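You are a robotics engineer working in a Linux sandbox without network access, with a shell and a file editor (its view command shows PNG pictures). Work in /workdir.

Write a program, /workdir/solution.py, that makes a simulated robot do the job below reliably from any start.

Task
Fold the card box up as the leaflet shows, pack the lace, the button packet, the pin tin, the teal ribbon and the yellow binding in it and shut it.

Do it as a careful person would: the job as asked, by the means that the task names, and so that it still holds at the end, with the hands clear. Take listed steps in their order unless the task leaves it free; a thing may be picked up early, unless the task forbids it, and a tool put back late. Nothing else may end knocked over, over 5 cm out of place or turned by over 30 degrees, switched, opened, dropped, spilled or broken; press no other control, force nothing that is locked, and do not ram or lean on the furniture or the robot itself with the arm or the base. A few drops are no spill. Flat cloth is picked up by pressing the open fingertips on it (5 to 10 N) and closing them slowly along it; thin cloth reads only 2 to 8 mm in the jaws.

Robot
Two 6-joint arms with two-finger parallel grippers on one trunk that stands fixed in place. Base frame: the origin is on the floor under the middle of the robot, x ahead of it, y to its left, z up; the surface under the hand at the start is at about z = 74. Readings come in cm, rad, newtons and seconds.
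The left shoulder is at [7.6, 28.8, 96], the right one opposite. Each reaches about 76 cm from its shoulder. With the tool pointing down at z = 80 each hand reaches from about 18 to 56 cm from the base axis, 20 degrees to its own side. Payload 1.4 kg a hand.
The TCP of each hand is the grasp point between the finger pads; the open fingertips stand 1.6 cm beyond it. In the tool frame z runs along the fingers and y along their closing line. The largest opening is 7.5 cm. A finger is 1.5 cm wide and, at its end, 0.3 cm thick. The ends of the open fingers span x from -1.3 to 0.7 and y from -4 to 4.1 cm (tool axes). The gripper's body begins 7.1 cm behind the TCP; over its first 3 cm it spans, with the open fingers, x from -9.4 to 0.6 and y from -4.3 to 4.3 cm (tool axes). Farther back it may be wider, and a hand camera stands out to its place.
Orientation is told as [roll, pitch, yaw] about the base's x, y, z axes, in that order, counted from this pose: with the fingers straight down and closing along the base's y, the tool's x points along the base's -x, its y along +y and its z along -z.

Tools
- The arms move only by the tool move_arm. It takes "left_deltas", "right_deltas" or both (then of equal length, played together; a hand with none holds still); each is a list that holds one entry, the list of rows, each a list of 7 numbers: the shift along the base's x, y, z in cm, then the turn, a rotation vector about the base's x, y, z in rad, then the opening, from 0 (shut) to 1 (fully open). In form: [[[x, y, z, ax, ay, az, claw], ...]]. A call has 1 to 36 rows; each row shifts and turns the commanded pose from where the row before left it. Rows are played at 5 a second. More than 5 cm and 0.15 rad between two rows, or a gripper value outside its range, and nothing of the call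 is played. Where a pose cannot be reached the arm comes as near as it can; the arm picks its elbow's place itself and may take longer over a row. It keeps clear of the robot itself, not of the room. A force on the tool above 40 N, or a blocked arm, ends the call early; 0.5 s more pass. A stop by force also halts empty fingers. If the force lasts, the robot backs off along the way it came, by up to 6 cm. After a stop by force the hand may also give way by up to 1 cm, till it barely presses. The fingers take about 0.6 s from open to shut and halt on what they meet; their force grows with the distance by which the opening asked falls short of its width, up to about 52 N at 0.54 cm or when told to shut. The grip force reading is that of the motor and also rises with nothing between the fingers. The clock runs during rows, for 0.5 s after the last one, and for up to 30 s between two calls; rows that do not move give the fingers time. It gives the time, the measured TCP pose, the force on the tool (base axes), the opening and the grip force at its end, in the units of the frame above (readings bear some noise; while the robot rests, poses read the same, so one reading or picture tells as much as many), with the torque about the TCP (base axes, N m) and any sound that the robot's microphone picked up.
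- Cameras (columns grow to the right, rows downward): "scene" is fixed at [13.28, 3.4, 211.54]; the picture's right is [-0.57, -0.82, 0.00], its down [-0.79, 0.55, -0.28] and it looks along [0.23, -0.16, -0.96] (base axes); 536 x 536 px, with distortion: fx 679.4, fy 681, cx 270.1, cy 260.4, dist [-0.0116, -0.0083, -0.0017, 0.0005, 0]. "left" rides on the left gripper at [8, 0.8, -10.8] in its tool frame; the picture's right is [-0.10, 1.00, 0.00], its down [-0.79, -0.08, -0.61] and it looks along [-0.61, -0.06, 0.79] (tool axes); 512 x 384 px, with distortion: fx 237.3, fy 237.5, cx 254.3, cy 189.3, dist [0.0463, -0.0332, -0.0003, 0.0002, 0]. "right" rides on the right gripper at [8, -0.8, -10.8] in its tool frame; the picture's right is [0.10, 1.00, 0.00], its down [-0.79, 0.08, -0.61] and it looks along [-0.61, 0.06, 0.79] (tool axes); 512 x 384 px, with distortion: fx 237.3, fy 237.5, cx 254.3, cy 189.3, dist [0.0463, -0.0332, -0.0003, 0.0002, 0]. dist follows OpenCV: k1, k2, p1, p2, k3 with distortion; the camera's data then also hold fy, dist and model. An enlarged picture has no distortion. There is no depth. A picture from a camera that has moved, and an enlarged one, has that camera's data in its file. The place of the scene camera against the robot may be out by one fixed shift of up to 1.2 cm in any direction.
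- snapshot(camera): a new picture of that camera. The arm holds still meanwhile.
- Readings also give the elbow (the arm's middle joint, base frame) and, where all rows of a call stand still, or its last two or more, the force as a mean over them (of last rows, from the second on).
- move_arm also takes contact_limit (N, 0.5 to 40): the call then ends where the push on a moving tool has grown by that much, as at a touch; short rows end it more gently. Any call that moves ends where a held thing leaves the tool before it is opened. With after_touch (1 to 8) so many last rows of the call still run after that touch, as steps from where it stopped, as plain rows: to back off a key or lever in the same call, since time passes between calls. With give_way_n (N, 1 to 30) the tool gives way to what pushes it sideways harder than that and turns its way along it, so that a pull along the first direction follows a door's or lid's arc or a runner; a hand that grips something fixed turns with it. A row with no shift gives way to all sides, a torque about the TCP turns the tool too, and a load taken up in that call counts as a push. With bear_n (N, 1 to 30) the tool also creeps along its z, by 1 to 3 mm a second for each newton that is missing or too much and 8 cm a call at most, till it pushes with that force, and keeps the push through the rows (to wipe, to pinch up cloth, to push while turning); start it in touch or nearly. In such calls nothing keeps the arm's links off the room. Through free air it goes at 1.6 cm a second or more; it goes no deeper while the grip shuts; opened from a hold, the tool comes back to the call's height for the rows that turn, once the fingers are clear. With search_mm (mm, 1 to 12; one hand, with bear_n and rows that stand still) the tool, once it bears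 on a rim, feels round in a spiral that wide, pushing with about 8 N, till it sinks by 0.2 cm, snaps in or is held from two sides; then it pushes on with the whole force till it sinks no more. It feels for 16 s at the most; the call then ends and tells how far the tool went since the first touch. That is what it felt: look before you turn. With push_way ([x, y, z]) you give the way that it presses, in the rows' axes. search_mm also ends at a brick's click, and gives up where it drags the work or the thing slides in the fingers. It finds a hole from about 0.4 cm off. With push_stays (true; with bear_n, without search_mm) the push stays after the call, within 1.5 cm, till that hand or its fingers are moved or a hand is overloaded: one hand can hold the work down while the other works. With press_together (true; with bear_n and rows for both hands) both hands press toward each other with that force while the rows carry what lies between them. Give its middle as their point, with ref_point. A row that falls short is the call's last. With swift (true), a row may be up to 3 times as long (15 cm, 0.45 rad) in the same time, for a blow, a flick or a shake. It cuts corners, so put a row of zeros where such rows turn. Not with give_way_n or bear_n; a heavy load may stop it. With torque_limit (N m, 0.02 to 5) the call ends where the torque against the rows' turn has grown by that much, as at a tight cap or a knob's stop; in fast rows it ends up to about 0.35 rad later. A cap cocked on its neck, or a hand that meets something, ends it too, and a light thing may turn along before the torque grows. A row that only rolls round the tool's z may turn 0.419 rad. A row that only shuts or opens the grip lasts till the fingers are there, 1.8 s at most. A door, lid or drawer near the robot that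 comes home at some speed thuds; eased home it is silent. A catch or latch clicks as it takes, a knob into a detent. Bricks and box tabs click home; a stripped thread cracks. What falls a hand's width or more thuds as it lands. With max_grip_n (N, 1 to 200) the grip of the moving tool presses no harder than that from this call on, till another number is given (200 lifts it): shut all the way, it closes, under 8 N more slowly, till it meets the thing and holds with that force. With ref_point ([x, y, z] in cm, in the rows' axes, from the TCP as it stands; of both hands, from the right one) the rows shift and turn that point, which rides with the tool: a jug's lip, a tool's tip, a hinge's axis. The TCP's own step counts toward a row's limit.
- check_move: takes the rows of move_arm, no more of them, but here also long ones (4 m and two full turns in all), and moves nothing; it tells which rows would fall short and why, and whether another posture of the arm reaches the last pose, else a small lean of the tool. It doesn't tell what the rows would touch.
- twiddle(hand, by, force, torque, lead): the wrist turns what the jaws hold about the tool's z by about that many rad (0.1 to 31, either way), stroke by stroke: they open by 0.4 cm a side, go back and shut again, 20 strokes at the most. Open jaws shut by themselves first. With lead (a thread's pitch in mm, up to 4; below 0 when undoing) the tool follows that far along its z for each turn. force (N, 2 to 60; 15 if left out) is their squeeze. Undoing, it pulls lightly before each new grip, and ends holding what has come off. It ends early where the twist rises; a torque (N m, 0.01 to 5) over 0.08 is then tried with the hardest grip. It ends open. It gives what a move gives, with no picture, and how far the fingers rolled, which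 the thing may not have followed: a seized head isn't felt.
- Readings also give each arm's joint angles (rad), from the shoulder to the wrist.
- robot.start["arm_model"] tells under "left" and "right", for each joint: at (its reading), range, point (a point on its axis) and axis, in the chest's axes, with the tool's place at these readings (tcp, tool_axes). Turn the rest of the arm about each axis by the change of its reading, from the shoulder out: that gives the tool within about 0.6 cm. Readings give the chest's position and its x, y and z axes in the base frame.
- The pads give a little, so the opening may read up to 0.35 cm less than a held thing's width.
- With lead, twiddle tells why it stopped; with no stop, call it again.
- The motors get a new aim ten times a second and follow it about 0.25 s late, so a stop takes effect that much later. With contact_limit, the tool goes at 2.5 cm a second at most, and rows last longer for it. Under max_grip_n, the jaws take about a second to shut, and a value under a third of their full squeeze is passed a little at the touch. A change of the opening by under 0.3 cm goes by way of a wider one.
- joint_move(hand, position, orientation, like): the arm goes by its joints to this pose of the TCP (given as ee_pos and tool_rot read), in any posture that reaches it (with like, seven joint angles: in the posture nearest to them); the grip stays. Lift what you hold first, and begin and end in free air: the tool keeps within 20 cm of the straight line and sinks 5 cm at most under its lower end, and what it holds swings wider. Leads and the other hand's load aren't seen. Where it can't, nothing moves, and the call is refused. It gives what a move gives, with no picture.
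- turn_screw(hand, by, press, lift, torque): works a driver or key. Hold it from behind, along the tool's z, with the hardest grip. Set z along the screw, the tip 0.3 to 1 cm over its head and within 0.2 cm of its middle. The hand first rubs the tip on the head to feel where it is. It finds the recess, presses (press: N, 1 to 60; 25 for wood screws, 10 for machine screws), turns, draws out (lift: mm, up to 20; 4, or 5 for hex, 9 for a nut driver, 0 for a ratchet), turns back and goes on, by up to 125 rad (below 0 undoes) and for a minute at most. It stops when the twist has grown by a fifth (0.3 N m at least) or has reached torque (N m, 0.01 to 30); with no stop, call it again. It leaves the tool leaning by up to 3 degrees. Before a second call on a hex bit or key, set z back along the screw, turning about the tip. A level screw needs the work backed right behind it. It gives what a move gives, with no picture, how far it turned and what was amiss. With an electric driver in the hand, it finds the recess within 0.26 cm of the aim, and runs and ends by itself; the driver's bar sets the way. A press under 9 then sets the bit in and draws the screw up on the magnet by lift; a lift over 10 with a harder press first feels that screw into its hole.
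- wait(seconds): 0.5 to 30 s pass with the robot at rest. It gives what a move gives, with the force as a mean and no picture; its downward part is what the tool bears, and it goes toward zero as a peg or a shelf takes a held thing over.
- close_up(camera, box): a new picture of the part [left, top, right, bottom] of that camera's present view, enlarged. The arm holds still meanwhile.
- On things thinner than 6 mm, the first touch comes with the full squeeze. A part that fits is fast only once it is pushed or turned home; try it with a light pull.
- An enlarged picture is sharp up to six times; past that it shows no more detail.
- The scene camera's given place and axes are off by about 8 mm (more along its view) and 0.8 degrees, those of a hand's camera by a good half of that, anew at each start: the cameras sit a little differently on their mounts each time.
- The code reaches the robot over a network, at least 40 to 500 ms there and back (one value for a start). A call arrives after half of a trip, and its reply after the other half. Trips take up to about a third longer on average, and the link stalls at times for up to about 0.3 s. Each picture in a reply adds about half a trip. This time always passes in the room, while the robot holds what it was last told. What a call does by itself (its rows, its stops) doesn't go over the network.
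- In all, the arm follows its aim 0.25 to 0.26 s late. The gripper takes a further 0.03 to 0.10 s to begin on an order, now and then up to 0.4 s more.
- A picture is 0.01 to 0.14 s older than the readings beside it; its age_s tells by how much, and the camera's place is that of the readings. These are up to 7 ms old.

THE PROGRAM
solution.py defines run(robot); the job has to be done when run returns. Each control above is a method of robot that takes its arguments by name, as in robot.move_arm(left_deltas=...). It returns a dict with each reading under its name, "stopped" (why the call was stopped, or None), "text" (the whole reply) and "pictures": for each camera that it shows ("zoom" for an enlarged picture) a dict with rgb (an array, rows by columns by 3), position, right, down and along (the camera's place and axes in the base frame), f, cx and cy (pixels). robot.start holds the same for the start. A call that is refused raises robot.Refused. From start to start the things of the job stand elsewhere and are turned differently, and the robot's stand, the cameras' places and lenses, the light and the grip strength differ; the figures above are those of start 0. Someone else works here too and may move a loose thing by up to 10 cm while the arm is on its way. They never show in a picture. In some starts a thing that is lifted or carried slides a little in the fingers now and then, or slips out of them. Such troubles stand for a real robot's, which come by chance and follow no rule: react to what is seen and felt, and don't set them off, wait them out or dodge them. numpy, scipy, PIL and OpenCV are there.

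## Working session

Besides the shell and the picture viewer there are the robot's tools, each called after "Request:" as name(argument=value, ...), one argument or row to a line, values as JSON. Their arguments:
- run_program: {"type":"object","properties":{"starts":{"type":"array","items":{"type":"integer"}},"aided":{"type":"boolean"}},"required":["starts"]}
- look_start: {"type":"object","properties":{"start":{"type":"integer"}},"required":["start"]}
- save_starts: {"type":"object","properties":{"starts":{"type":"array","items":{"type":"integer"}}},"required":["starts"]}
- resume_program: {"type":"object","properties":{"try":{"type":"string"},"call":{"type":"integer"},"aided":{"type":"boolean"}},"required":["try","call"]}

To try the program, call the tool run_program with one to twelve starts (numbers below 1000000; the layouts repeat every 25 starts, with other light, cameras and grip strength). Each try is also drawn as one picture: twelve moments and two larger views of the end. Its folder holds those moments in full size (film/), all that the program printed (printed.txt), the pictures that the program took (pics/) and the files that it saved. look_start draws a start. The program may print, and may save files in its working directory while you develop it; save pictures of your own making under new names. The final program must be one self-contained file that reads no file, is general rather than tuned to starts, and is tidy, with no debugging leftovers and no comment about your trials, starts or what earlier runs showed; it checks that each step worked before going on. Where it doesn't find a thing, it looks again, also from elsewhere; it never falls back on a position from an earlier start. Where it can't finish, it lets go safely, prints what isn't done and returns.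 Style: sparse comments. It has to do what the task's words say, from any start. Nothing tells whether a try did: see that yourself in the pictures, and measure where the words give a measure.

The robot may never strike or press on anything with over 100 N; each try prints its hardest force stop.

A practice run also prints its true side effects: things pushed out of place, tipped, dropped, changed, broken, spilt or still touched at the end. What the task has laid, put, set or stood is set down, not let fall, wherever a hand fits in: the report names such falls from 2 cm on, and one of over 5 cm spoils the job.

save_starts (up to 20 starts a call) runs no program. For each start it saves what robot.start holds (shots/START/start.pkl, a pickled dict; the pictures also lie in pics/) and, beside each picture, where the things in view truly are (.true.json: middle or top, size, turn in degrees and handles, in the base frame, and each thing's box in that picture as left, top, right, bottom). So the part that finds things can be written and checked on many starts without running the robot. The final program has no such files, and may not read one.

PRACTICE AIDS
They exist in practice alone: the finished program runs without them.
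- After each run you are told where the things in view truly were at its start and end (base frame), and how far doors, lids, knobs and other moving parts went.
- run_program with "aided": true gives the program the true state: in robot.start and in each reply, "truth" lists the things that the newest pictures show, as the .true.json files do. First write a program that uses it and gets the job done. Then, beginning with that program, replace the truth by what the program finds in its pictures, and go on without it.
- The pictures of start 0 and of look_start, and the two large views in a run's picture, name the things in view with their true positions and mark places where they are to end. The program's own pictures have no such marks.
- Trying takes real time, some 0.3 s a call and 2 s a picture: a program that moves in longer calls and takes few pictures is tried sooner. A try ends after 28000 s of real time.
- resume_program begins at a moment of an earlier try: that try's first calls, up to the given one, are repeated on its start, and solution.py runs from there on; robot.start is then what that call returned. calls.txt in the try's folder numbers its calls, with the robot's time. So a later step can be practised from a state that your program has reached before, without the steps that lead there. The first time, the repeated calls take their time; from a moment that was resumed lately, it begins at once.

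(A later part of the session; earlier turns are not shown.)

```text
truly, at the start (base frame, cm): card box middle [51.1, 7.8, 74.1], turned 7.0 degrees; lace middle [51.8, 53.5, 74.9], turned -110.0 degrees; card box inside top [51.1, 8.0, 74.3], turned 7.0 degrees; button packet middle [64.3, 50.9, 74.9], turned -59.0 degrees; pin tin middle [44.9, -18.5, 74.9], turned 89.0 degrees; teal ribbon middle [62.5, -16.9, 74.9], turned -15.0 degrees; yellow binding middle [56.0, -24.5, 74.9], turned 96.0 degrees; card box lid flap middle [47.3, 37.8, 74.1], turned to 0.0 degrees (shut 90.0, open 0.0); card box left lid wing middle [38.0, 27.3, 74.1], turned to 0.0 degrees (shut 90.0, open 0.0); card box lid middle [48.5, 28.3, 74.1], turned to 0.0 degrees (shut 90.0, open 0.0); card box right lid wing middle [58.9, 29.9, 74.1], turned to 0.0 degrees (shut 90.0, open 0.0); card box left back ear middle [38.4, 16.8, 74.1], turned to 0.0 degrees (shut 90.0, open 0.0)
truly, at the end (base frame, cm): card box middle [39.8, -10.3, 74.1], turned 8.0 degrees; card box inside top [39.8, -10.2, 74.3], turned 8.0 degrees; card box wall top middle [40.9, -18.1, 79.0], turned to 81.9 degrees (shut 90.0, open 0.0); card box left front ear middle [34.6, -18.9, 76.6], turned to 89.6 degrees (shut 90.0, open 0.0); card box lid flap middle [40.7, -17.3, 76.9], turned to 86.8 degrees (shut 90.0, open 0.0); card box front wall middle [40.9, -18.4, 76.6], turned to 89.5 degrees (shut 90.0, open 0.0); card box inner wall middle [40.8, -17.7, 76.7], turned to 97.1 degrees (shut 90.0, open 0.0); card box lid middle [39.7, -9.6, 78.9], turned to 92.8 degrees (shut 90.0, open 0.0); card box left lid wing middle [31.1, -11.1, 77.1], turned to 87.7 degrees (shut 90.0, open 0.0); card box left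 side middle [30.7, -11.5, 76.6], turned to 89.2 degrees (shut 90.0, open 0.0); card box right front ear middle [47.1, -17.3, 76.6], turned to 89.6 degrees (shut 90.0, open 0.0); card box back wall middle [38.7, -2.1, 76.6], turned to 87.4 degrees (shut 90.0, open 0.0); card box left back ear middle [32.4, -3.4, 76.6], turned to 89.6 degrees (shut 90.0, open 0.0); card box right back ear middle [45.2, -1.7, 76.6], turned to 89.6 degrees (shut 90.0, open 0.0); card box right lid wing middle [48.5, -8.8, 77.1], turned to 87.7 degrees (shut 90.0, open 0.0); card box right side middle [48.9, -9.1, 76.6], turned to 89.2 degrees (shut 90.0, open 0.0)
truly, parts that move: card box lid flap turns from 90 (shut) to 0 (open) degrees: 0 at the start, -19.8 to 110.6 on the way, 86.8 at the end; card box left lid wing turns from 90 (shut) to 0 (open) degrees: 0 at the start, 0 to 164.2 on the way, 87.7 at the end; card box lid turns from 90 (shut) to 0 (open) degrees: 0 at the start, -1.9 to 92.8 on the way, 92.8 at the end; card box right lid wing turns from 90 (shut) to 0 (open) degrees: 0 at the start, 0 to 161.1 on the way, 87.7 at the end; card box left back ear turns from 90 (shut) to 0 (open) degrees: 0 at the start, -43 to 165.7 on the way, 89.6 at the end; card box back wall turns from 90 (shut) to 0 (open) degrees: -0 at the start, -1.4 to 90.5 on the way, 87.4 at the end; card box right back ear turns from 90 (shut) to 0 (open) degrees: 0 at the start, -11.5 to 167.7 on the way, 89.6 at the end; card box left side turns from 90 (shut) to 0 (open) degrees: 0 at the start, -0.9 to 151.1 on the way, 89.2 at the end

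start 109: the program ran to its end; ended at 2445 s after 1229 calls; force stops 1, the hardest at 40 N; side effects: none; picture: runs/116_start109/film.png
truly, at the start (base frame, cm): card box middle [45.8, -10.4, 74.1], turned -22.0 degrees; lace middle [43.8, 27.6, 74.9], turned 79.0 degrees; card box inside top [45.8, -10.3, 74.3], turned -22.0 degrees; button packet middle [56.3, 34.0, 74.9], turned -146.0 degrees; pin tin middle [53.2, -45.4, 74.9], turned 106.0 degrees; teal ribbon middle [40.0, -42.0, 74.9], turned -115.0 degrees; yellow binding middle [70.1, -27.9, 74.9], turned -177.0 degrees; card box left front ear middle [31.0, -15.9, 74.1], turned to -0.0 degrees (shut 90.0, open 0.0); card box inner wall middle [39.7, -25.2, 74.1], turned to 0.0 degrees (shut 90.0, open 0.0); card box wall top middle [40.7, -22.7, 74.1], turned to -0.0 degrees (shut 90.0, open 0.0); card box front wall middle [41.7, -20.2, 74.1], turned to -0.0 degrees (shut 90.0, open 0.0); card box left side middle [35.1, -6.0, 74.1], turned to 0.0 degrees (shut 90.0, open 0.0); card box right front ear middle [52.4, -24.8, 74.1], turned to -0.0 degrees (shut 90.0, open 0.0); card box right side middle [56.5, -14.8, 74.1], turned to 0.0 degrees (shut 90.0, open 0.0); card box left back ear middle [39.1, 3.7, 74.1], turned to 0.0 degrees (shut 90.0, open 0.0); card box back wall middle [49.8, -0.7, 74.1], turned to -0.0 degrees (shut 90.0, open 0.0)
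truly, at the end (base frame, cm): card box middle [38.6, -9.9, 74.1], turned 8.0 degrees; card box inside top [38.6, -9.7, 74.3], turned 8.0 degrees; card box wall top middle [39.6, -17.7, 79.0], turned to 79.6 degrees (shut 90.0, open 0.0); card box back wall middle [37.5, -1.7, 76.6], turned to 87.5 degrees (shut 90.0, open 0.0); card box right back ear middle [44.0, -1.3, 76.6], turned to 89.4 degrees (shut 90.0, open 0.0); card box left front ear middle [33.4, -18.5, 76.6], turned to 89.6 degrees (shut 90.0, open 0.0); card box lid flap middle [39.5, -16.9, 76.9], turned to 87.0 degrees (shut 90.0, open 0.0); card box front wall middle [39.7, -18.0, 76.6], turned to 89.5 degrees (shut 90.0, open 0.0); card box inner wall middle [39.6, -17.3, 76.7], turned to 99.4 degrees (shut 90.0, open 0.0); card box left back ear middle [31.1, -3.0, 76.6], turned to 89.4 degrees (shut 90.0, open 0.0); card box lid middle [38.5, -9.2, 78.9], turned to 92.6 degrees (shut 90.0, open 0.0); card box left lid wing middle [29.8, -10.6, 77.1], turned to 87.7 degrees (shut 90.0, open 0.0); card box left side middle [29.5, -11.1, 76.6], turned to 89.2 degrees (shut 90.0, open 0.0); card box right lid wing middle [47.2, -8.3, 77.1], turned to 87.7 degrees (shut 90.0, open 0.0); card box right side middle [47.7, -8.7, 76.6], turned to 89.2 degrees (shut 90.0, open 0.0); leaflet middle [77.7, 5.7, 87.3], turned -83.0 degrees
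truly, parts that move: card box left front ear turns from 90 (shut) to 0 (open) degrees: -0 at the start, -5 to 155.9 on the way, 89.6 at the end; card box inner wall turns from 90 (shut) to 0 (open) degrees: 0 at the start, 0 to 108.7 on the way, 99.4 at the end; card box wall top turns from 90 (shut) to 0 (open) degrees: -0 at the start, -0 to 97.1 on the way, 79.6 at the end; card box front wall turns from 90 (shut) to 0 (open) degrees: -0 at the start, -0 to 92.1 on the way, 89.5 at the end; card box left side turns from 90 (shut) to 0 (open) degrees: 0 at the start, -0.6 to 137.3 on the way, 89.2 at the end; card box right front ear turns from 90 (shut) to 0 (open) degrees: -0 at the start, -34.8 to 158.7 on the way, 89.6 at the end; card box right side turns from 90 (shut) to 0 (open) degrees: 0 at the start, 0 to 149 on the way, 89.2 at the end; card box left back ear turns from 90 (shut) to 0 (open) degrees: 0 at the start, -5 to 170.1 on the way, 89.4 at the end

start 110: the program ran to its end; ended at 1631 s after 861 calls; force stops 0; side effects: none; picture: runs/116_start110/film.png
truly, at the start (base frame, cm): card box middle [49.8, -11.9, 74.1], turned 23.0 degrees; lace middle [63.7, 28.9, 74.9], turned -169.0 degrees; card box inside top [49.8, -11.7, 74.3], turned 23.0 degrees; button packet middle [46.7, 31.2, 74.9], turned -133.0 degrees; pin tin middle [58.3, -38.9, 74.9], turned 112.0 degrees; teal ribbon middle [73.6, -36.0, 74.9], turned 39.0 degrees; yellow binding middle [47.4, -37.4, 74.9], turned -171.0 degrees; card box left lid wing middle [31.9, 3.2, 74.1], turned to 0.0 degrees (shut 90.0, open 0.0); card box lid middle [41.8, 7.1, 74.1], turned to -0.0 degrees (shut 90.0, open 0.0); card box lid flap middle [38.0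, 15.9, 74.1], turned to 0.0 degrees (shut 90.0, open 0.0); card box left back ear middle [35.1, -6.7, 74.1], turned to 0.0 degrees (shut 90.0, open 0.0); card box back wall middle [45.7, -2.1, 74.1], turned to -0.0 degrees (shut 90.0, open 0.0); card box right lid wing middle [51.3, 11.5, 74.1], turned to 0.0 degrees (shut 90.0, open 0.0); card box right back ear middle [56.3, 2.3, 74.1], turned to 0.0 degrees (shut 90.0, open 0.0); card box left side middle [39.2, -16.4, 74.1], turned to 0.0 degrees (shut 90.0, open 0.0); card box right side middle [60.5, -7.3, 74.1], turned to 0.0 degrees (shut 90.0, open 0.0)
truly, at the end (base frame, cm): card box middle [40.1, -8.2, 74.1], turned 9.0 degrees; card box inside top [40.0, -8.0, 74.3], turned 9.0 degrees; card box wall top middle [41.3, -15.9, 79.0], turned to 80.6 degrees (shut 90.0, open 0.0); card box back wall middle [38.8, 0.0, 76.6], turned to 87.4 degrees (shut 90.0, open 0.0); card box right back ear middle [45.2, 0.6, 76.6], turned to 89.6 degrees (shut 90.0, open 0.0); card box front wall middle [41.4, -16.3, 76.6], turned to 89.5 degrees (shut 90.0, open 0.0); card box left front ear middle [35.1, -16.9, 76.6], turned to 89.6 degrees (shut 90.0, open 0.0); card box lid flap middle [41.2, -15.1, 77.0], turned to 87.0 degrees (shut 90.0, open 0.0); card box inner wall middle [41.2, -15.6, 76.7], turned to 98.4 degrees (shut 90.0, open 0.0); card box left back ear middle [32.4, -1.5, 76.6], turned to 89.6 degrees (shut 90.0, open 0.0); card box lid middle [40.0, -7.5, 78.9], turned to 92.7 degrees (shut 90.0, open 0.0); card box right lid wing middle [48.7, -6.4, 77.1], turned to 87.7 degrees (shut 90.0, open 0.0); card box left lid wing middle [31.3, -9.2, 77.1], turned to 87.7 degrees (shut 90.0, open 0.0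); card box right side middle [49.1, -6.7, 76.6], turned to 89.2 degrees (shut 90.0, open 0.0); card box left side middle [31.0, -9.6, 76.6], turned to 89.2 degrees (shut 90.0, open 0.0)
truly, parts that move: card box left lid wing turns from 90 (shut) to 0 (open) degrees: 0 at the start, 0 to 165.3 on the way, 87.7 at the end; card box lid turns from 90 (shut) to 0 (open) degrees: -0 at the start, -2.2 to 92.7 on the way, 92.7 at the end; card box lid flap turns from 90 (shut) to 0 (open) degrees: 0 at the start, -20 to 110.5 on the way, 87 at the end; card box left back ear turns from 90 (shut) to 0 (open) degrees: 0 at the start, -42.2 to 162.4 on the way, 89.6 at the end; card box back wall turns from 90 (shut) to 0 (open) degrees: -0 at the start, -1.4 to 90.5 on the way, 87.4 at the end; card box right lid wing turns from 90 (shut) to 0 (open) degrees: 0 at the start, 0 to 161.7 on the way, 87.7 at the end; card box right back ear turns from 90 (shut) to 0 (open) degrees: 0 at the start, -28.3 to 169.9 on the way, 89.6 at the end; card box left side turns from 90 (shut) to 0 (open) degrees: 0 at the start, -0.7 to 150.8 on the way, 89.2 at the end

start 111: the program ran to its end; ended at 1695 s after 879 calls; force stops 0; side effects: none; picture: runs/116_start111/film.png
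truly, at the start (base frame, cm): card box middle [42.6, -3.2, 74.1], turned -12.0 degrees; lace middle [34.0, 29.6, 74.9], turned 5.0 degrees; card box inside top [42.6, -3.0, 74.3], turned -12.0 degrees; button packet middle [60.7, 33.1, 74.9], turned 170.0 degrees; pin tin middle [45.1, -41.3, 74.9], turned -178.0 degrees; teal ribbon middle [64.5, -31.7, 74.9], turned -36.0 degrees; yellow binding middle [58.2, -18.4, 74.9], turned -37.0 degrees; card box left back ear middle [33.4, 9.5, 74.1], turned to 0.0 degrees (shut 90.0, open 0.0); card box left lid wing middle [36.5, 19.5, 74.1], turned to 0.0 degrees (shut 90.0, open 0.0); card box left side middle [31.3, -0.8, 74.1], turned to 0.0 degrees (shut 90.0, open 0.0); card box back wall middle [44.7, 7.2, 74.1], turned to -0.0 degrees (shut 90.0, open 0.0); card box lid middle [46.8, 17.0, 74.1], turned to 0.0 degrees (shut 90.0, open 0.0); card box lid flap middle [48.8, 26.4, 74.1], turned to 0.0 degrees (shut 90.0, open 0.0); card box left front ear middle [29.1, -11.3, 74.1], turned to -0.0 degrees (shut 90.0, open 0.0); card box right back ear middle [56.0, 4.7, 74.1], turned to 0.0 degrees (shut 90.0, open 0.0); card box right lid wing middle [57.2, 15.1, 74.1], turned to 0.0 degrees (shut 90.0, open 0.0)
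truly, at the end (base frame, cm): card box middle [39.3, -9.3, 74.1], turned 10.0 degrees; card box inside top [39.3, -9.1, 74.3], turned 10.0 degrees; card box wall top middle [40.7, -17.0, 79.0], turned to 80.9 degrees (shut 90.0, open 0.0); card box back wall middle [37.9, -1.1, 76.6], turned to 87.5 degrees (shut 90.0, open 0.0); card box front wall middle [40.8, -17.3, 76.6], turned to 89.5 degrees (shut 90.0, open 0.0); card box lid flap middle [40.6, -16.2, 77.0], turned to 87.2 degrees (shut 90.0, open 0.0); card box inner wall middle [40.6, -16.6, 76.7], turned to 98.1 degrees (shut 90.0, open 0.0); card box left front ear middle [34.5, -18.1, 76.6], turned to 89.6 degrees (shut 90.0, open 0.0); card box left back ear middle [31.6, -2.7, 76.6], turned to 90.3 degrees (shut 90.0, open 0.0); card box lid middle [39.2, -8.6, 79.0], turned to 92.5 degrees (shut 90.0, open 0.0); card box right lid wing middle [47.9, -7.3, 77.1], turned to 87.7 degrees (shut 90.0, open 0.0); card box left lid wing middle [30.6, -10.4, 77.1], turned to 87.7 degrees (shut 90.0, open 0.0); card box right side middle [48.4, -7.7, 76.6], turned to 89.2 degrees (shut 90.0, open 0.0); card box left side middle [30.3, -10.9, 76.6], turned to 89.2 degrees (shut 90.0, open 0.0)
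truly, parts that move: card box left back ear turns from 90 (shut) to 0 (open) degrees: 0 at the start, -35.6 to 171.7 on the way, 90.3 at the end; card box left lid wing turns from 90 (shut) to 0 (open) degrees: 0 at the start, 0 to 164.7 on the way, 87.7 at the end; card box left side turns from 90 (shut) to 0 (open) degrees: 0 at the start, -0.1 to 149.1 on the way, 89.2 at the end; card box back wall turns from 90 (shut) to 0 (open) degrees: -0 at the start, -1.5 to 90.6 on the way, 87.5 at the end; card box lid turns from 90 (shut) to 0 (open) degrees: 0 at the start, -1.9 to 92.5 on the way, 92.5 at the end; card box lid flap turns from 90 (shut) to 0 (open) degrees: 0 at the start, -18.7 to 112.6 on the way, 87.2 at the end; card box left front ear turns from 90 (shut) to 0 (open) degrees: -0 at the start, -35.7 to 160.4 on the way, 89.6 at the end; card box right back ear turns from 90 (shut) to 0 (open) degrees: 0 at the start, -13.6 to 168.7 on the way, 90.2 at the end

start 112: the program ran to its end; ended at 1503 s after 881 calls; force stops 0; side effects: none; picture: runs/116_start112/film.png
truly, at the start (base frame, cm): card box middle [51.4, -14.7, 74.1], turned -3.0 degrees; lace middle [45.9, 29.1, 74.9], turned 97.0 degrees; card box inside top [51.4, -14.6, 74.3], turned -3.0 degrees; button packet middle [33.4, 4.1, 74.9], turned 147.0 degrees; pin tin middle [52.1, -43.4, 74.9], turned 110.0 degrees; teal ribbon middle [40.4, -39.4, 74.9], turned 43.0 degrees; yellow binding middle [33.6, -17.5, 74.9], turned 154.0 degrees; card box left front ear middle [39.3, -24.9, 74.1], turned to -0.0 degrees (shut 90.0, open 0.0); card box left side middle [39.8, -14.2, 74.1], turned to 0.0 degrees (shut 90.0, open 0.0); card box wall top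 middle [50.8, -28.0, 74.1], turned to -0.0 degrees (shut 90.0, open 0.0); card box inner wall middle [50.6, -30.7, 74.1], turned to 0.0 degrees (shut 90.0, open 0.0); card box left back ear middle [40.3, -3.7, 74.1], turned to 0.0 degrees (shut 90.0, open 0.0); card box front wall middle [50.9, -25.3, 74.1], turned to -0.0 degrees (shut 90.0, open 0.0); card box left lid wing middle [41.8, 6.7, 74.1], turned to 0.0 degrees (shut 90.0, open 0.0); card box lid middle [52.3, 5.9, 74.1], turned to 0.0 degrees (shut 90.0, open 0.0); card box back wall middle [51.9, -4.2, 74.1], turned to -0.0 degrees (shut 90.0, open 0.0)
truly, at the end (base frame, cm): card box middle [38.7, -7.8, 74.1], turned 12.0 degrees; card box inside top [38.7, -7.7, 74.3], turned 12.0 degrees; card box wall top middle [40.4, -15.5, 79.0], turned to 78.2 degrees (shut 90.0, open 0.0); card box left front ear middle [34.3, -16.8, 76.6], turned to 89.6 degrees (shut 90.0, open 0.0); card box lid flap middle [40.2, -14.7, 77.0], turned to 87.0 degrees (shut 90.0, open 0.0); card box front wall middle [40.5, -15.8, 76.6], turned to 89.5 degrees (shut 90.0, open 0.0); card box inner wall middle [40.3, -15.1, 76.7], turned to 100.8 degrees (shut 90.0, open 0.0); card box lid middle [38.5, -7.1, 78.9], turned to 92.7 degrees (shut 90.0, open 0.0); card box left lid wing middle [30.0, -9.3, 77.1], turned to 87.7 degrees (shut 90.0, open 0.0); card box left side middle [29.7, -9.8, 76.6], turned to 89.2 degrees (shut 90.0, open 0.0); card box right front ear middle [46.5, -14.1, 76.6], turned to 89.6 degrees (shut 90.0, open 0.0); card box back wall middle [36.9, 0.3, 76.6], turned to 87.4 degrees (shut 90.0, open 0.0); card box left back ear middle [30.7, -1.6, 76.6], turned to 89.5 degrees (shut 90.0, open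 0.0); card box right back ear middle [43.3, 1.2, 76.6], turned to 89.5 degrees (shut 90.0, open 0.0); card box right lid wing middle [47.2, -5.5, 77.1], turned to 87.7 degrees (shut 90.0, open 0.0); card box right side middle [47.7, -5.8, 76.6], turned to 89.2 degrees (shut 90.0, open 0.0)
truly, parts that move: card box left front ear turns from 90 (shut) to 0 (open) degrees: -0 at the start, -37.1 to 162.2 on the way, 89.6 at the end; card box left side turns from 90 (shut) to 0 (open) degrees: 0 at the start, -0.1 to 149.6 on the way, 89.2 at the end; card box wall top turns from 90 (shut) to 0 (open) degrees: -0 at the start, -0 to 79.9 on the way, 78.2 at the end; card box inner wall turns from 90 (shut) to 0 (open) degrees: 0 at the start, 0 to 109 on the way, 100.8 at the end; card box left back ear turns from 90 (shut) to 0 (open) degrees: 0 at the start, -37 to 164.6 on the way, 89.5 at the end; card box front wall turns from 90 (shut) to 0 (open) degrees: -0 at the start, -0 to 92 on the way, 89.5 at the end; card box left lid wing turns from 90 (shut) to 0 (open) degrees: 0 at the start, 0 to 165 on the way, 87.7 at the end; card box lid turns from 90 (shut) to 0 (open) degrees: 0 at the start, -0.5 to 92.7 on the way, 92.7 at the end

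start 113: the program ran to its end; ended at 1541 s after 809 calls; force stops 0; side effects: none; picture: runs/116_start113/film.png
truly, at the start (base frame, cm): card box middle [47.3, -4.8, 74.1], turned -23.0 degrees; lace middle [52.2, 38.5, 74.9], turned 70.0 degrees; card box inside top [47.4, -4.7, 74.3], turned -23.0 degrees; button packet middle [40.4, 28.5, 74.9], turned -7.0 degrees; pin tin middle [57.5, -28.9, 74.9], turned -21.0 degrees; teal ribbon middle [36.6, -44.4, 74.9], turned 10.0 degrees; yellow binding middle [56.0, -39.7, 74.9], turned 148.0 degrees; card box left side middle [36.6, -0.4, 74.1], turned to 0.0 degrees (shut 90.0, open 0.0); card box left back ear middle [40.7, 9.3, 74.1], turned to 0.0 degrees (shut 90.0, open 0.0); card box left front ear middle [32.5, -10.3, 74.1], turned to -0.0 degrees (shut 90.0, open 0.0); card box inner wall middle [41.2, -19.6, 74.1], turned to 0.0 degrees (shut 90.0, open 0.0); card box wall top middle [42.2, -17.1, 74.1], turned to -0.0 degrees (shut 90.0, open 0.0); card box front wall middle [43.2, -14.6, 74.1], turned to -0.0 degrees (shut 90.0, open 0.0); card box left lid wing middle [45.6, 18.5, 74.1], turned to 0.0 degrees (shut 90.0, open 0.0); card box back wall middle [51.3, 4.9, 74.1], turned to -0.0 degrees (shut 90.0, open 0.0); card box right front ear middle [53.8, -19.2, 74.1], turned to -0.0 degrees (shut 90.0, open 0.0)
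truly, at the end (base frame, cm): card box middle [39.6, -9.3, 74.1], turned 11.0 degrees; card box inside top [39.5, -9.2, 74.3], turned 11.0 degrees; card box back wall middle [38.0, -1.2, 76.6], turned to 87.4 degrees (shut 90.0, open 0.0); card box right back ear middle [44.5, -0.4, 76.6], turned to 89.6 degrees (shut 90.0, open 0.0); card box wall top middle [41.0, -17.1, 79.0], turned to 80.7 degrees (shut 90.0, open 0.0); card box left front ear middle [34.8, -18.2, 76.6], turned to 89.6 degrees (shut 90.0, open 0.0); card box left back ear middle [31.7, -2.8, 76.6], turned to 89.6 degrees (shut 90.0, open 0.0); card box lid flap middle [40.8, -16.2, 76.9], turned to 86.8 degrees (shut 90.0, open 0.0); card box front wall middle [41.1, -17.4, 76.6], turned to 89.5 degrees (shut 90.0, open 0.0); card box inner wall middle [40.9, -16.7, 76.7], turned to 98.4 degrees (shut 90.0, open 0.0); card box lid middle [39.4, -8.6, 78.9], turned to 92.8 degrees (shut 90.0, open 0.0); card box left lid wing middle [30.9, -10.5, 77.1], turned to 87.7 degrees (shut 90.0, open 0.0); card box left side middle [30.5, -11.0, 76.6], turned to 89.2 degrees (shut 90.0, open 0.0); card box right front ear middle [47.1, -15.9, 76.6], turned to 89.6 degrees (shut 90.0, open 0.0); card box right lid wing middle [48.1, -7.3, 77.1], turned to 87.7 degrees (shut 90.0, open 0.0); card box right side middle [48.6, -7.7, 76.6], turned to 89.2 degrees (shut 90.0, open 0.0)
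truly, parts that move: card box left side turns from 90 (shut) to 0 (open) degrees: 0 at the start, 0 to 147.4 on the way, 89.2 at the end; card box left back ear turns from 90 (shut) to 0 (open) degrees: 0 at the start, -11.3 to 160.8 on the way, 89.6 at the end; card box left front ear turns from 90 (shut) to 0 (open) degrees: -0 at the start, -29.3 to 157.9 on the way, 89.6 at the end; card box inner wall turns from 90 (shut) to 0 (open) degrees: 0 at the start, 0 to 108.4 on the way, 98.4 at the end; card box wall top turns from 90 (shut) to 0 (open) degrees: -0 at the start, -0 to 97.9 on the way, 80.7 at the end; card box front wall turns from 90 (shut) to 0 (open) degrees: -0 at the start, -0 to 92.2 on the way, 89.5 at the end; card box left lid wing turns from 90 (shut) to 0 (open) degrees: 0 at the start, 0 to 164.8 on the way, 87.7 at the end; card box back wall turns from 90 (shut) to 0 (open) degrees: -0 at the start, -1.6 to 90.5 on the way, 87.4 at the end
```

```bash
cd /workdir; cmp solution.py /tmp/solution_116.py && echo same; ls runs | tail -15; cat runs/116_start117/printed.txt; ls runs/116_start117/pics | wc -l; wc -l solution.py
```

```text
same
114_start98
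114_start99
115_start98
116_start101
116_start104
116_start106
116_start107
116_start108
116_start109
116_start110
116_start111
116_start112
116_start113
116_start117
116_start123
Not done: pack the lace, pack the button packet, pack the pin tin, pack the teal ribbon, pack the yellow binding, shut the lid (pack lace does not succeed)
370
2044 solution.py
```

```bash
cd /workdir; cat src/f_pack.py; ls runs/116_start117
```

```text
SLOTS = {'lace': (-2.5, -2.9), 'button packet': (0, 4.2), 'pin tin': (4.9, -2.9), 'teal ribbon': (-5.35, 3.15), 'yellow binding': (5.35, 3.0)}
CROSSWISE = {'button packet': 90}


def packed(item, box):
    u, v, _ = box.local(item.points()).T
    return np.abs(u).max() < 9.7 and -8.1 < v.min() and v.max() < 9.6


class Packer(Hands):
    """Moves the items: out of the way, within reach, or into the box."""

    def pinch(self, p, side, lean, w=0.0):
        """The hand with its pads round this point of the table."""
        R = attitude(side, side, lean)
        return Pose(vec(*(p - finger_section(R, 0.7).mean(0))[:2], p[2] + 0.2 - (R @ lowest(R))[2]), R, w)

    def slot(self, name, lean):
        return self.pinch(self.box.at(*SLOTS[name], THICK), self.box.yaw + 180, lean)

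    def room(self, pose, name):
        points = np.vstack([hand_points(pose), pose.at((8.1, 0, -11.9)) - 2 * Z])
        return min([self.box.clearance(points)] + [item.distance(points) for item in self.place.items.values() if item.name != name])

    def grasp(self, item, leans, packing=False):
        """The best way to take the item: arm, camera side, lean, the width between the pads and the opening."""
        options, retries = [], self.place.retries
        random = np.random.default_rng(retries)
        for arm, lean in itertools.product(self.rig.arms, leans):
            home, reach = bearing(arm.foot - item.p), arm.slack(self.slot(item.name, lean).shifted(6 * Z)) if packing else 9
            turns = np.arange(0, 360, 180 if packing or item.size[0] > 6.5 else 90) + CROSSWISE.get(item.name, 0)
            if item.round:
                turns = np.arange(-90, 91, 22.5) + home - item.yaw
            for t, spare in itertools.product(turns, (2.4, 1.2)):
                width = item.size[int(t % 180 == 0)]
                pose = self.pinch(item.p, item.yaw + t, lean, min(OPEN, width + spare))
                slack = min(arm.slack(pose), arm.slack(pose.shifted(5 * Z)), reach - 1)
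                if slack > (1 + max(0, retries - 1) / 2 if packing else np.interp(item.p[0], (24, 30), (0.3, 1))):
                    merit = min(slack, 3 + retries) + 4 * min(self.room(pose, item.name), 0.8) + spare - width
                    merit -= abs(lean - 15) / 8 + abs(wrap(item.yaw + t - home)) / 90 + max(0, arm.sign * item.p[1]) / 5
                    options.append((merit + 0.3 * retries * random.normal(), arm, item.yaw + t, lean, width, pose.w))
        return max(options, key=lambda o: o[0])[1:] if options else None

    def sight(self, arm, item, over):
        """Looks at the item from the pose over it; None if it isn't there."""
        self.rig.travel(arm, over, self.height(arm.pose.p, over.p))
        view = self.place.eyes.view(arm.name)
        found = self.place.find([view], item.name, item.p)
        seen(self.place, found, view, item)
        if found:
            self.place.items[item.name] = found
        else:
            self.place.empty[item.name].append(self.place.items.pop(item.name).p)
        return found

    def height(self, a, b):
        """How high the fingertips must go to pass over the box between these points."""
        corners = np.vstack([self.box.changed({'flap': flap - self.box.angle['flap']}).corners() for flap in (0, 50)])
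        near = norm(corners[:, None, :2] - np.linspace(a, b, 15)[:, :2], axis=2).min(1) < 13
        return max([TABLE + 2.3, *corners[near, 2]]) + 2.5

    def pick(self, item, leans, packing=False):
        """Takes the item and lifts it a little; gives the arm and the lean."""
        rig = self.rig
        for _ in range(3):
            if not (grasp := self.grasp(item, leans, packing)):
                return None
            arm, side, lean, width, w = grasp
            before, item = item, self.sight(arm, item, self.pinch(item.p, side, lean, OPEN).shifted(6.5 * Z))
            if item is None:
                return None
            swing = 0 if item.round else wrap(item.yaw - before.yaw, 180)
            pose = self.pinch(item.p + THICK * Z * (self.box.clearance(item.p, above=0) < 0.3), side + swing, lean, w)
            if norm(item.p - before.p) < 2 and abs(swing) < 20 and arm.slack(pose) > 0.3:
                pose = rig.descend(arm, pose, (4, 3))
                low = rig.touch(arm, pose.shifted(-0.2 * Z), lowest(pose.R), 1.4)
                trace(arm, lowest(pose.R), 'low')
                if low.p[2] < pose.p[2] + 0.8:
                    pose = pose.shifted((low.p[2] + 0.15 - pose.p[2]) * Z)
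                    rig.go(arm, pose)
                    rig.squeeze(arm, 18)
                    log('  picked', item.name, '%.2f of %.1f, level %.2f' % (arm.width, width, low.at(lowest(pose.R))[2] - TABLE))
                    if abs(arm.width - width + 0.1) < 0.55 and rig.go(arm, pose.shifted(1.5 * Z).opened(0), step=1.0):
                        return arm, lean
                    rig.go(arm, pose, snap=True, hold=2)
                rig.let_up(arm, 5)
                return None

    def over_slot(self, arm, name, pose):
        """Sees the box through the carrying hand's camera, and gives the pose that truly puts the item in its slot."""
        view, box = self.place.eyes.view(arm.name), self.box
        found = fit_box([view], box, fixed=PANELS, moves=[dict(zip('xyz', 0.1 * unit(box.at(0, 0, 3) - view.pose.p))), {'z': 0.1}])
        shift = (found.at(*SLOTS[name]) - box.at(*SLOTS[name])) * (1, 1, 0)
        log('  over slot: box', (found.origin - box.origin) @ box.R, '%.1f' % (found.yaw - box.yaw), 'shift', shift @ box.R)
        return pose.shifted(shift * (norm(shift) < 2.5))

    def put(self, arm, pose, name=None):
        """Carries the held item to the pose, or, if it is named, to its slot there, and sets it down."""
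        rig, width, tip = self.rig, arm.width, lowest(pose.R)
        height = self.height(arm.pose.p, pose.p)
        if gap(arm.bulk(pose), rig.other(arm).bulk(rig.other(arm).pose)) < 8:
            rig.park(rig.other(arm))
        way = rig.route(arm, pose.shifted(self.box.R @ (-5 - SLOTS[name][0], 0, 5.8) if name else 4.5 * Z), height, 2.5)
        if way and rig.go(arm, *way, step=2.8, swing=0.1) and arm.width > width - 0.7:
            if name:
                pose = self.over_slot(arm, name, pose)
            for u, v in ((0, 0), (0.7, 0), (-0.7, 0), (0, 0.7), (0, -0.7), (0, 0)):  # it may come down on a neighbour's rim
                rig.go(arm, Pose(vec(*arm.pose.p[:2], max(arm.pose.p[2], pose.p[2] + 3.5)), pose.R))
                low = rig.touch(arm, rig.descend(arm, pose.shifted(self.box.R @ (u, v, 0)), (arm.pose.p[2] - pose.p[2], 3.2, 2.3)), tip, 1.4)
                trace(arm, tip, 'put')
                if low.p[2] < pose.p[2] + 0.7:
                    break
            rig.go(arm, low)
        elif arm.width > width - 0.7:
            log('  stopped', way is None, arm.width)
            here = arm.pose.opened(0)
            rig.go(arm, rig.touch(arm, here.shifted((TABLE + 0.2 - here.at(lowest(here.R))[2]) * Z), lowest(here.R), 1.4))
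        else:
            log('  lost')
        rig.send(arm, [arm.sent.opened(max(1.0, arm.width + 0.85))], snap=True, hold=2)
        rig.let_up(arm, 6)

    def free_spot(self, arm, item, lean):
        """The hand's pose at the nearest free place for the item that the work does not need."""
        place, options = self.place, []
        views = [place.eyes.view('scene'), *place.views[1:]]
        for lookout, spacing, margin in ((None, 9.5, 3), ((28, 38), 9.5, 3), ((30, 22), 8, 1.5)):
            views += place.survey(arm, *lookout) if lookout else []
            bare = sum(cv2.blur(view.plan(view.table * view.free), (15, 15)) for view in views)
            bare = bare / np.maximum(0.5, sum(cv2.blur(view.plan(view.free), (15, 15)) for view in views))
            for p in PLAN[::4, ::4][(within((max(place.edge + 7, 28), -56), (56, 54)) & (bare > 0.8))[::4, ::4]]:
                there = Item(item.name, p, bearing(arm.foot - p))
                apart = all(norm(other.p - p) > spacing for other in place.items.values() if other.name != item.name)
                if apart and not in_the_way(there, place, margin):
                    pose = self.pinch(p, there.yaw, lean)
                    ease = min(arm.slack(pose), arm.slack(self.pinch(p, there.yaw, 15)), 4)
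                    if ease > 1.5:
                        options.append((3 * ease - norm(p - item.p), pose))
            if options:
                return max(options, key=lambda o: o[0])[1]
        raise Trouble('no free place for the ' + item.name)

    def far_hold(self, arm, item, gripping):
        """The least leaning pose, if any, that has the fingertips round the item's near half, or else on top of it."""
        home = bearing(arm.foot - item.p)
        across = home if item.size[0] < 6.5 else home + wrap(item.yaw - home, 180)
        leans, shorts = (range(20, 51, 5), (-0.8, 0, 0.7)) if gripping else (range(20, 66, 5), (0, 0.7, 1.4))
        for lean, short in sorted(itertools.product(leans, shorts), key=lambda o: o[0] + 12 * o[1]):
            for camera in [across] if gripping else [home + 80 * arm.sign, home - 80 * arm.sign]:
                toward, height = (across, 0.5) if gripping else (home, Item.HEIGHT)
                R = attitude(camera, toward, lean)
                pose = Pose.placing(lowest(R), item.p + short * heading(toward) + height * Z, R, OPEN * gripping)
                if arm.slack(pose) > 0.4 and self.room(pose, item.name) > 0.3:
                    return pose

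    def draw_near(self, item):
        """Slides an item that lies too far off to be lifted toward the arm: under the fingertips, or else between them."""
        rig, arm = self.rig, min(self.rig.arms, key=lambda arm: norm(arm.foot - item.p))
        home, gripping = bearing(arm.foot - item.p), self.place.retries % 3 == 2
        over = arm.foot - min(57, norm((arm.foot - item.p)[:2]) - 4) * heading(home)
        if not (item := self.sight(arm, item, Pose(vec(*over[:2], TABLE + 10), attitude(home, home, 35), OPEN))):
            return
        if not (pose := self.far_hold(arm, item, gripping) or self.far_hold(arm, item, not gripping)):
            raise Trouble('the %s is out of reach' % item.name)
        tip, others = lowest(pose.R), [other.p for other in self.place.items.values() if other.name != item.name]

        def merit(pull):
            line, end = np.linspace(item.p, item.p + pull, 5)[1:], pose.shifted(pull)
            room = min([self.box.clearance(line, above=0) - 5, self.room(end, item.name) - 0.5, arm.slack(end)] +
                       [norm(line - p, axis=1).min() - 7.5 for p in others])
            return 5 * min(room, 0.5) - max(52, norm((item.p + pull - arm.foot)[:2])) - norm(pull) / 10
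        pull = max((d * heading(home + a) for d in (4, 7, 10, 13) for a in (-40, -20, 0, 20, 40)), key=merit)
        log('  draw', pose.w, pull, 'lean %.0f' % deg(np.arccos(-pose.R[2, 2])), pose.at(tip) - item.p)
        rig.travel(arm, pose.shifted(3.5 * Z + 2 * heading(home)), TABLE + 5)
        low = rig.touch(arm, rig.descend(arm, pose, (2.5, 1.8)), tip)
        if pose.w:
            rig.go(arm, low.shifted(0.3 * Z))
            rig.squeeze(arm, 12)
            rig.go(arm, low.shifted(pull + 0.5 * Z).opened(0), step=1.0)
            rig.send(arm, [arm.sent.opened(OPEN)], snap=True, hold=2)
        else:
            for t in np.linspace(0, 1, 6):
                if not rig.send(arm, [arm.pushing(low.shifted(t * pull), tip, 1.5 * t * unit(pull) - 6 * Z)], step=1.0, swing=0.06):
                    break
        rig.let_up(arm, 5)
        self.place.items[item.name] = Item(item.name, item.p + pull, item.yaw)

    def set_aside(self, name):
        item = self.place.items[name]
        if not (grasp := self.grasp(item, (-30, -20, -10, 0, 15, 25, 35, 45))):
            return self.draw_near(item)
        pose = self.free_spot(grasp[0], item, grasp[2])
        if held := self.pick(item, [grasp[2]]):
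            arm = held[0]
            self.put(arm, pose if arm is grasp[0] else self.pinch(self.place.items[name].p, bearing(arm.pose.R[:, 0]), held[1]))

    def move(self, _):
        if not self.drag(home_of(self.place)):
            if self.box.angle['back'] > 15:
                raise Trouble('the box is out of reach')
            self.slide(home_of(self.place))

    def pack(self, name):
        item, leans = self.place.items[name], (15, 22, 30, 37)
        if not self.grasp(item, leans, True):
            return self.set_aside(name)
        if held := self.pick(item, leans, True):
            self.put(held[0], self.slot(name, held[1]), name)


LID_HOME = Box((39, -9), 11)


def home_of(place):
    """Where the box is best worked on; flat, its near wall either overhangs the table's edge or lies well on the table."""
    if place.tabs >= 2:
        return LID_HOME
    if min(place.box.angle[wall] for wall in SIDES) > 55:
        return Box((39, -8), 0)
    return Box((min(39.7, place.edge + 11.8) if place.edge > 26.2 else max(39.5, place.edge + 16.3), -8), 0)


def in_the_way(item, place, margin=0.0):
    """Whether the item lies where the blank slides or the fingers work."""
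    box, points, goal = place.box, item.points(), home_of(place)
    way = [Box(box.origin + t * (goal.origin - box.origin), box.yaw + t * (goal.yaw - box.yaw)) for t in (0.2, 0.4, 0.6, 0.8)]
    return (min(b.clearance(points, above=0) for b in (goal, LID_HOME)) < 5 + margin or
            min(b.clearance(points, above=0) for b in way) < 0.7 + max(margin, 0) or margin > 0 and box.clearance(points, above=0) < 4.4)
calls.txt
film
film.png
pics
printed.txt
solution.py
```

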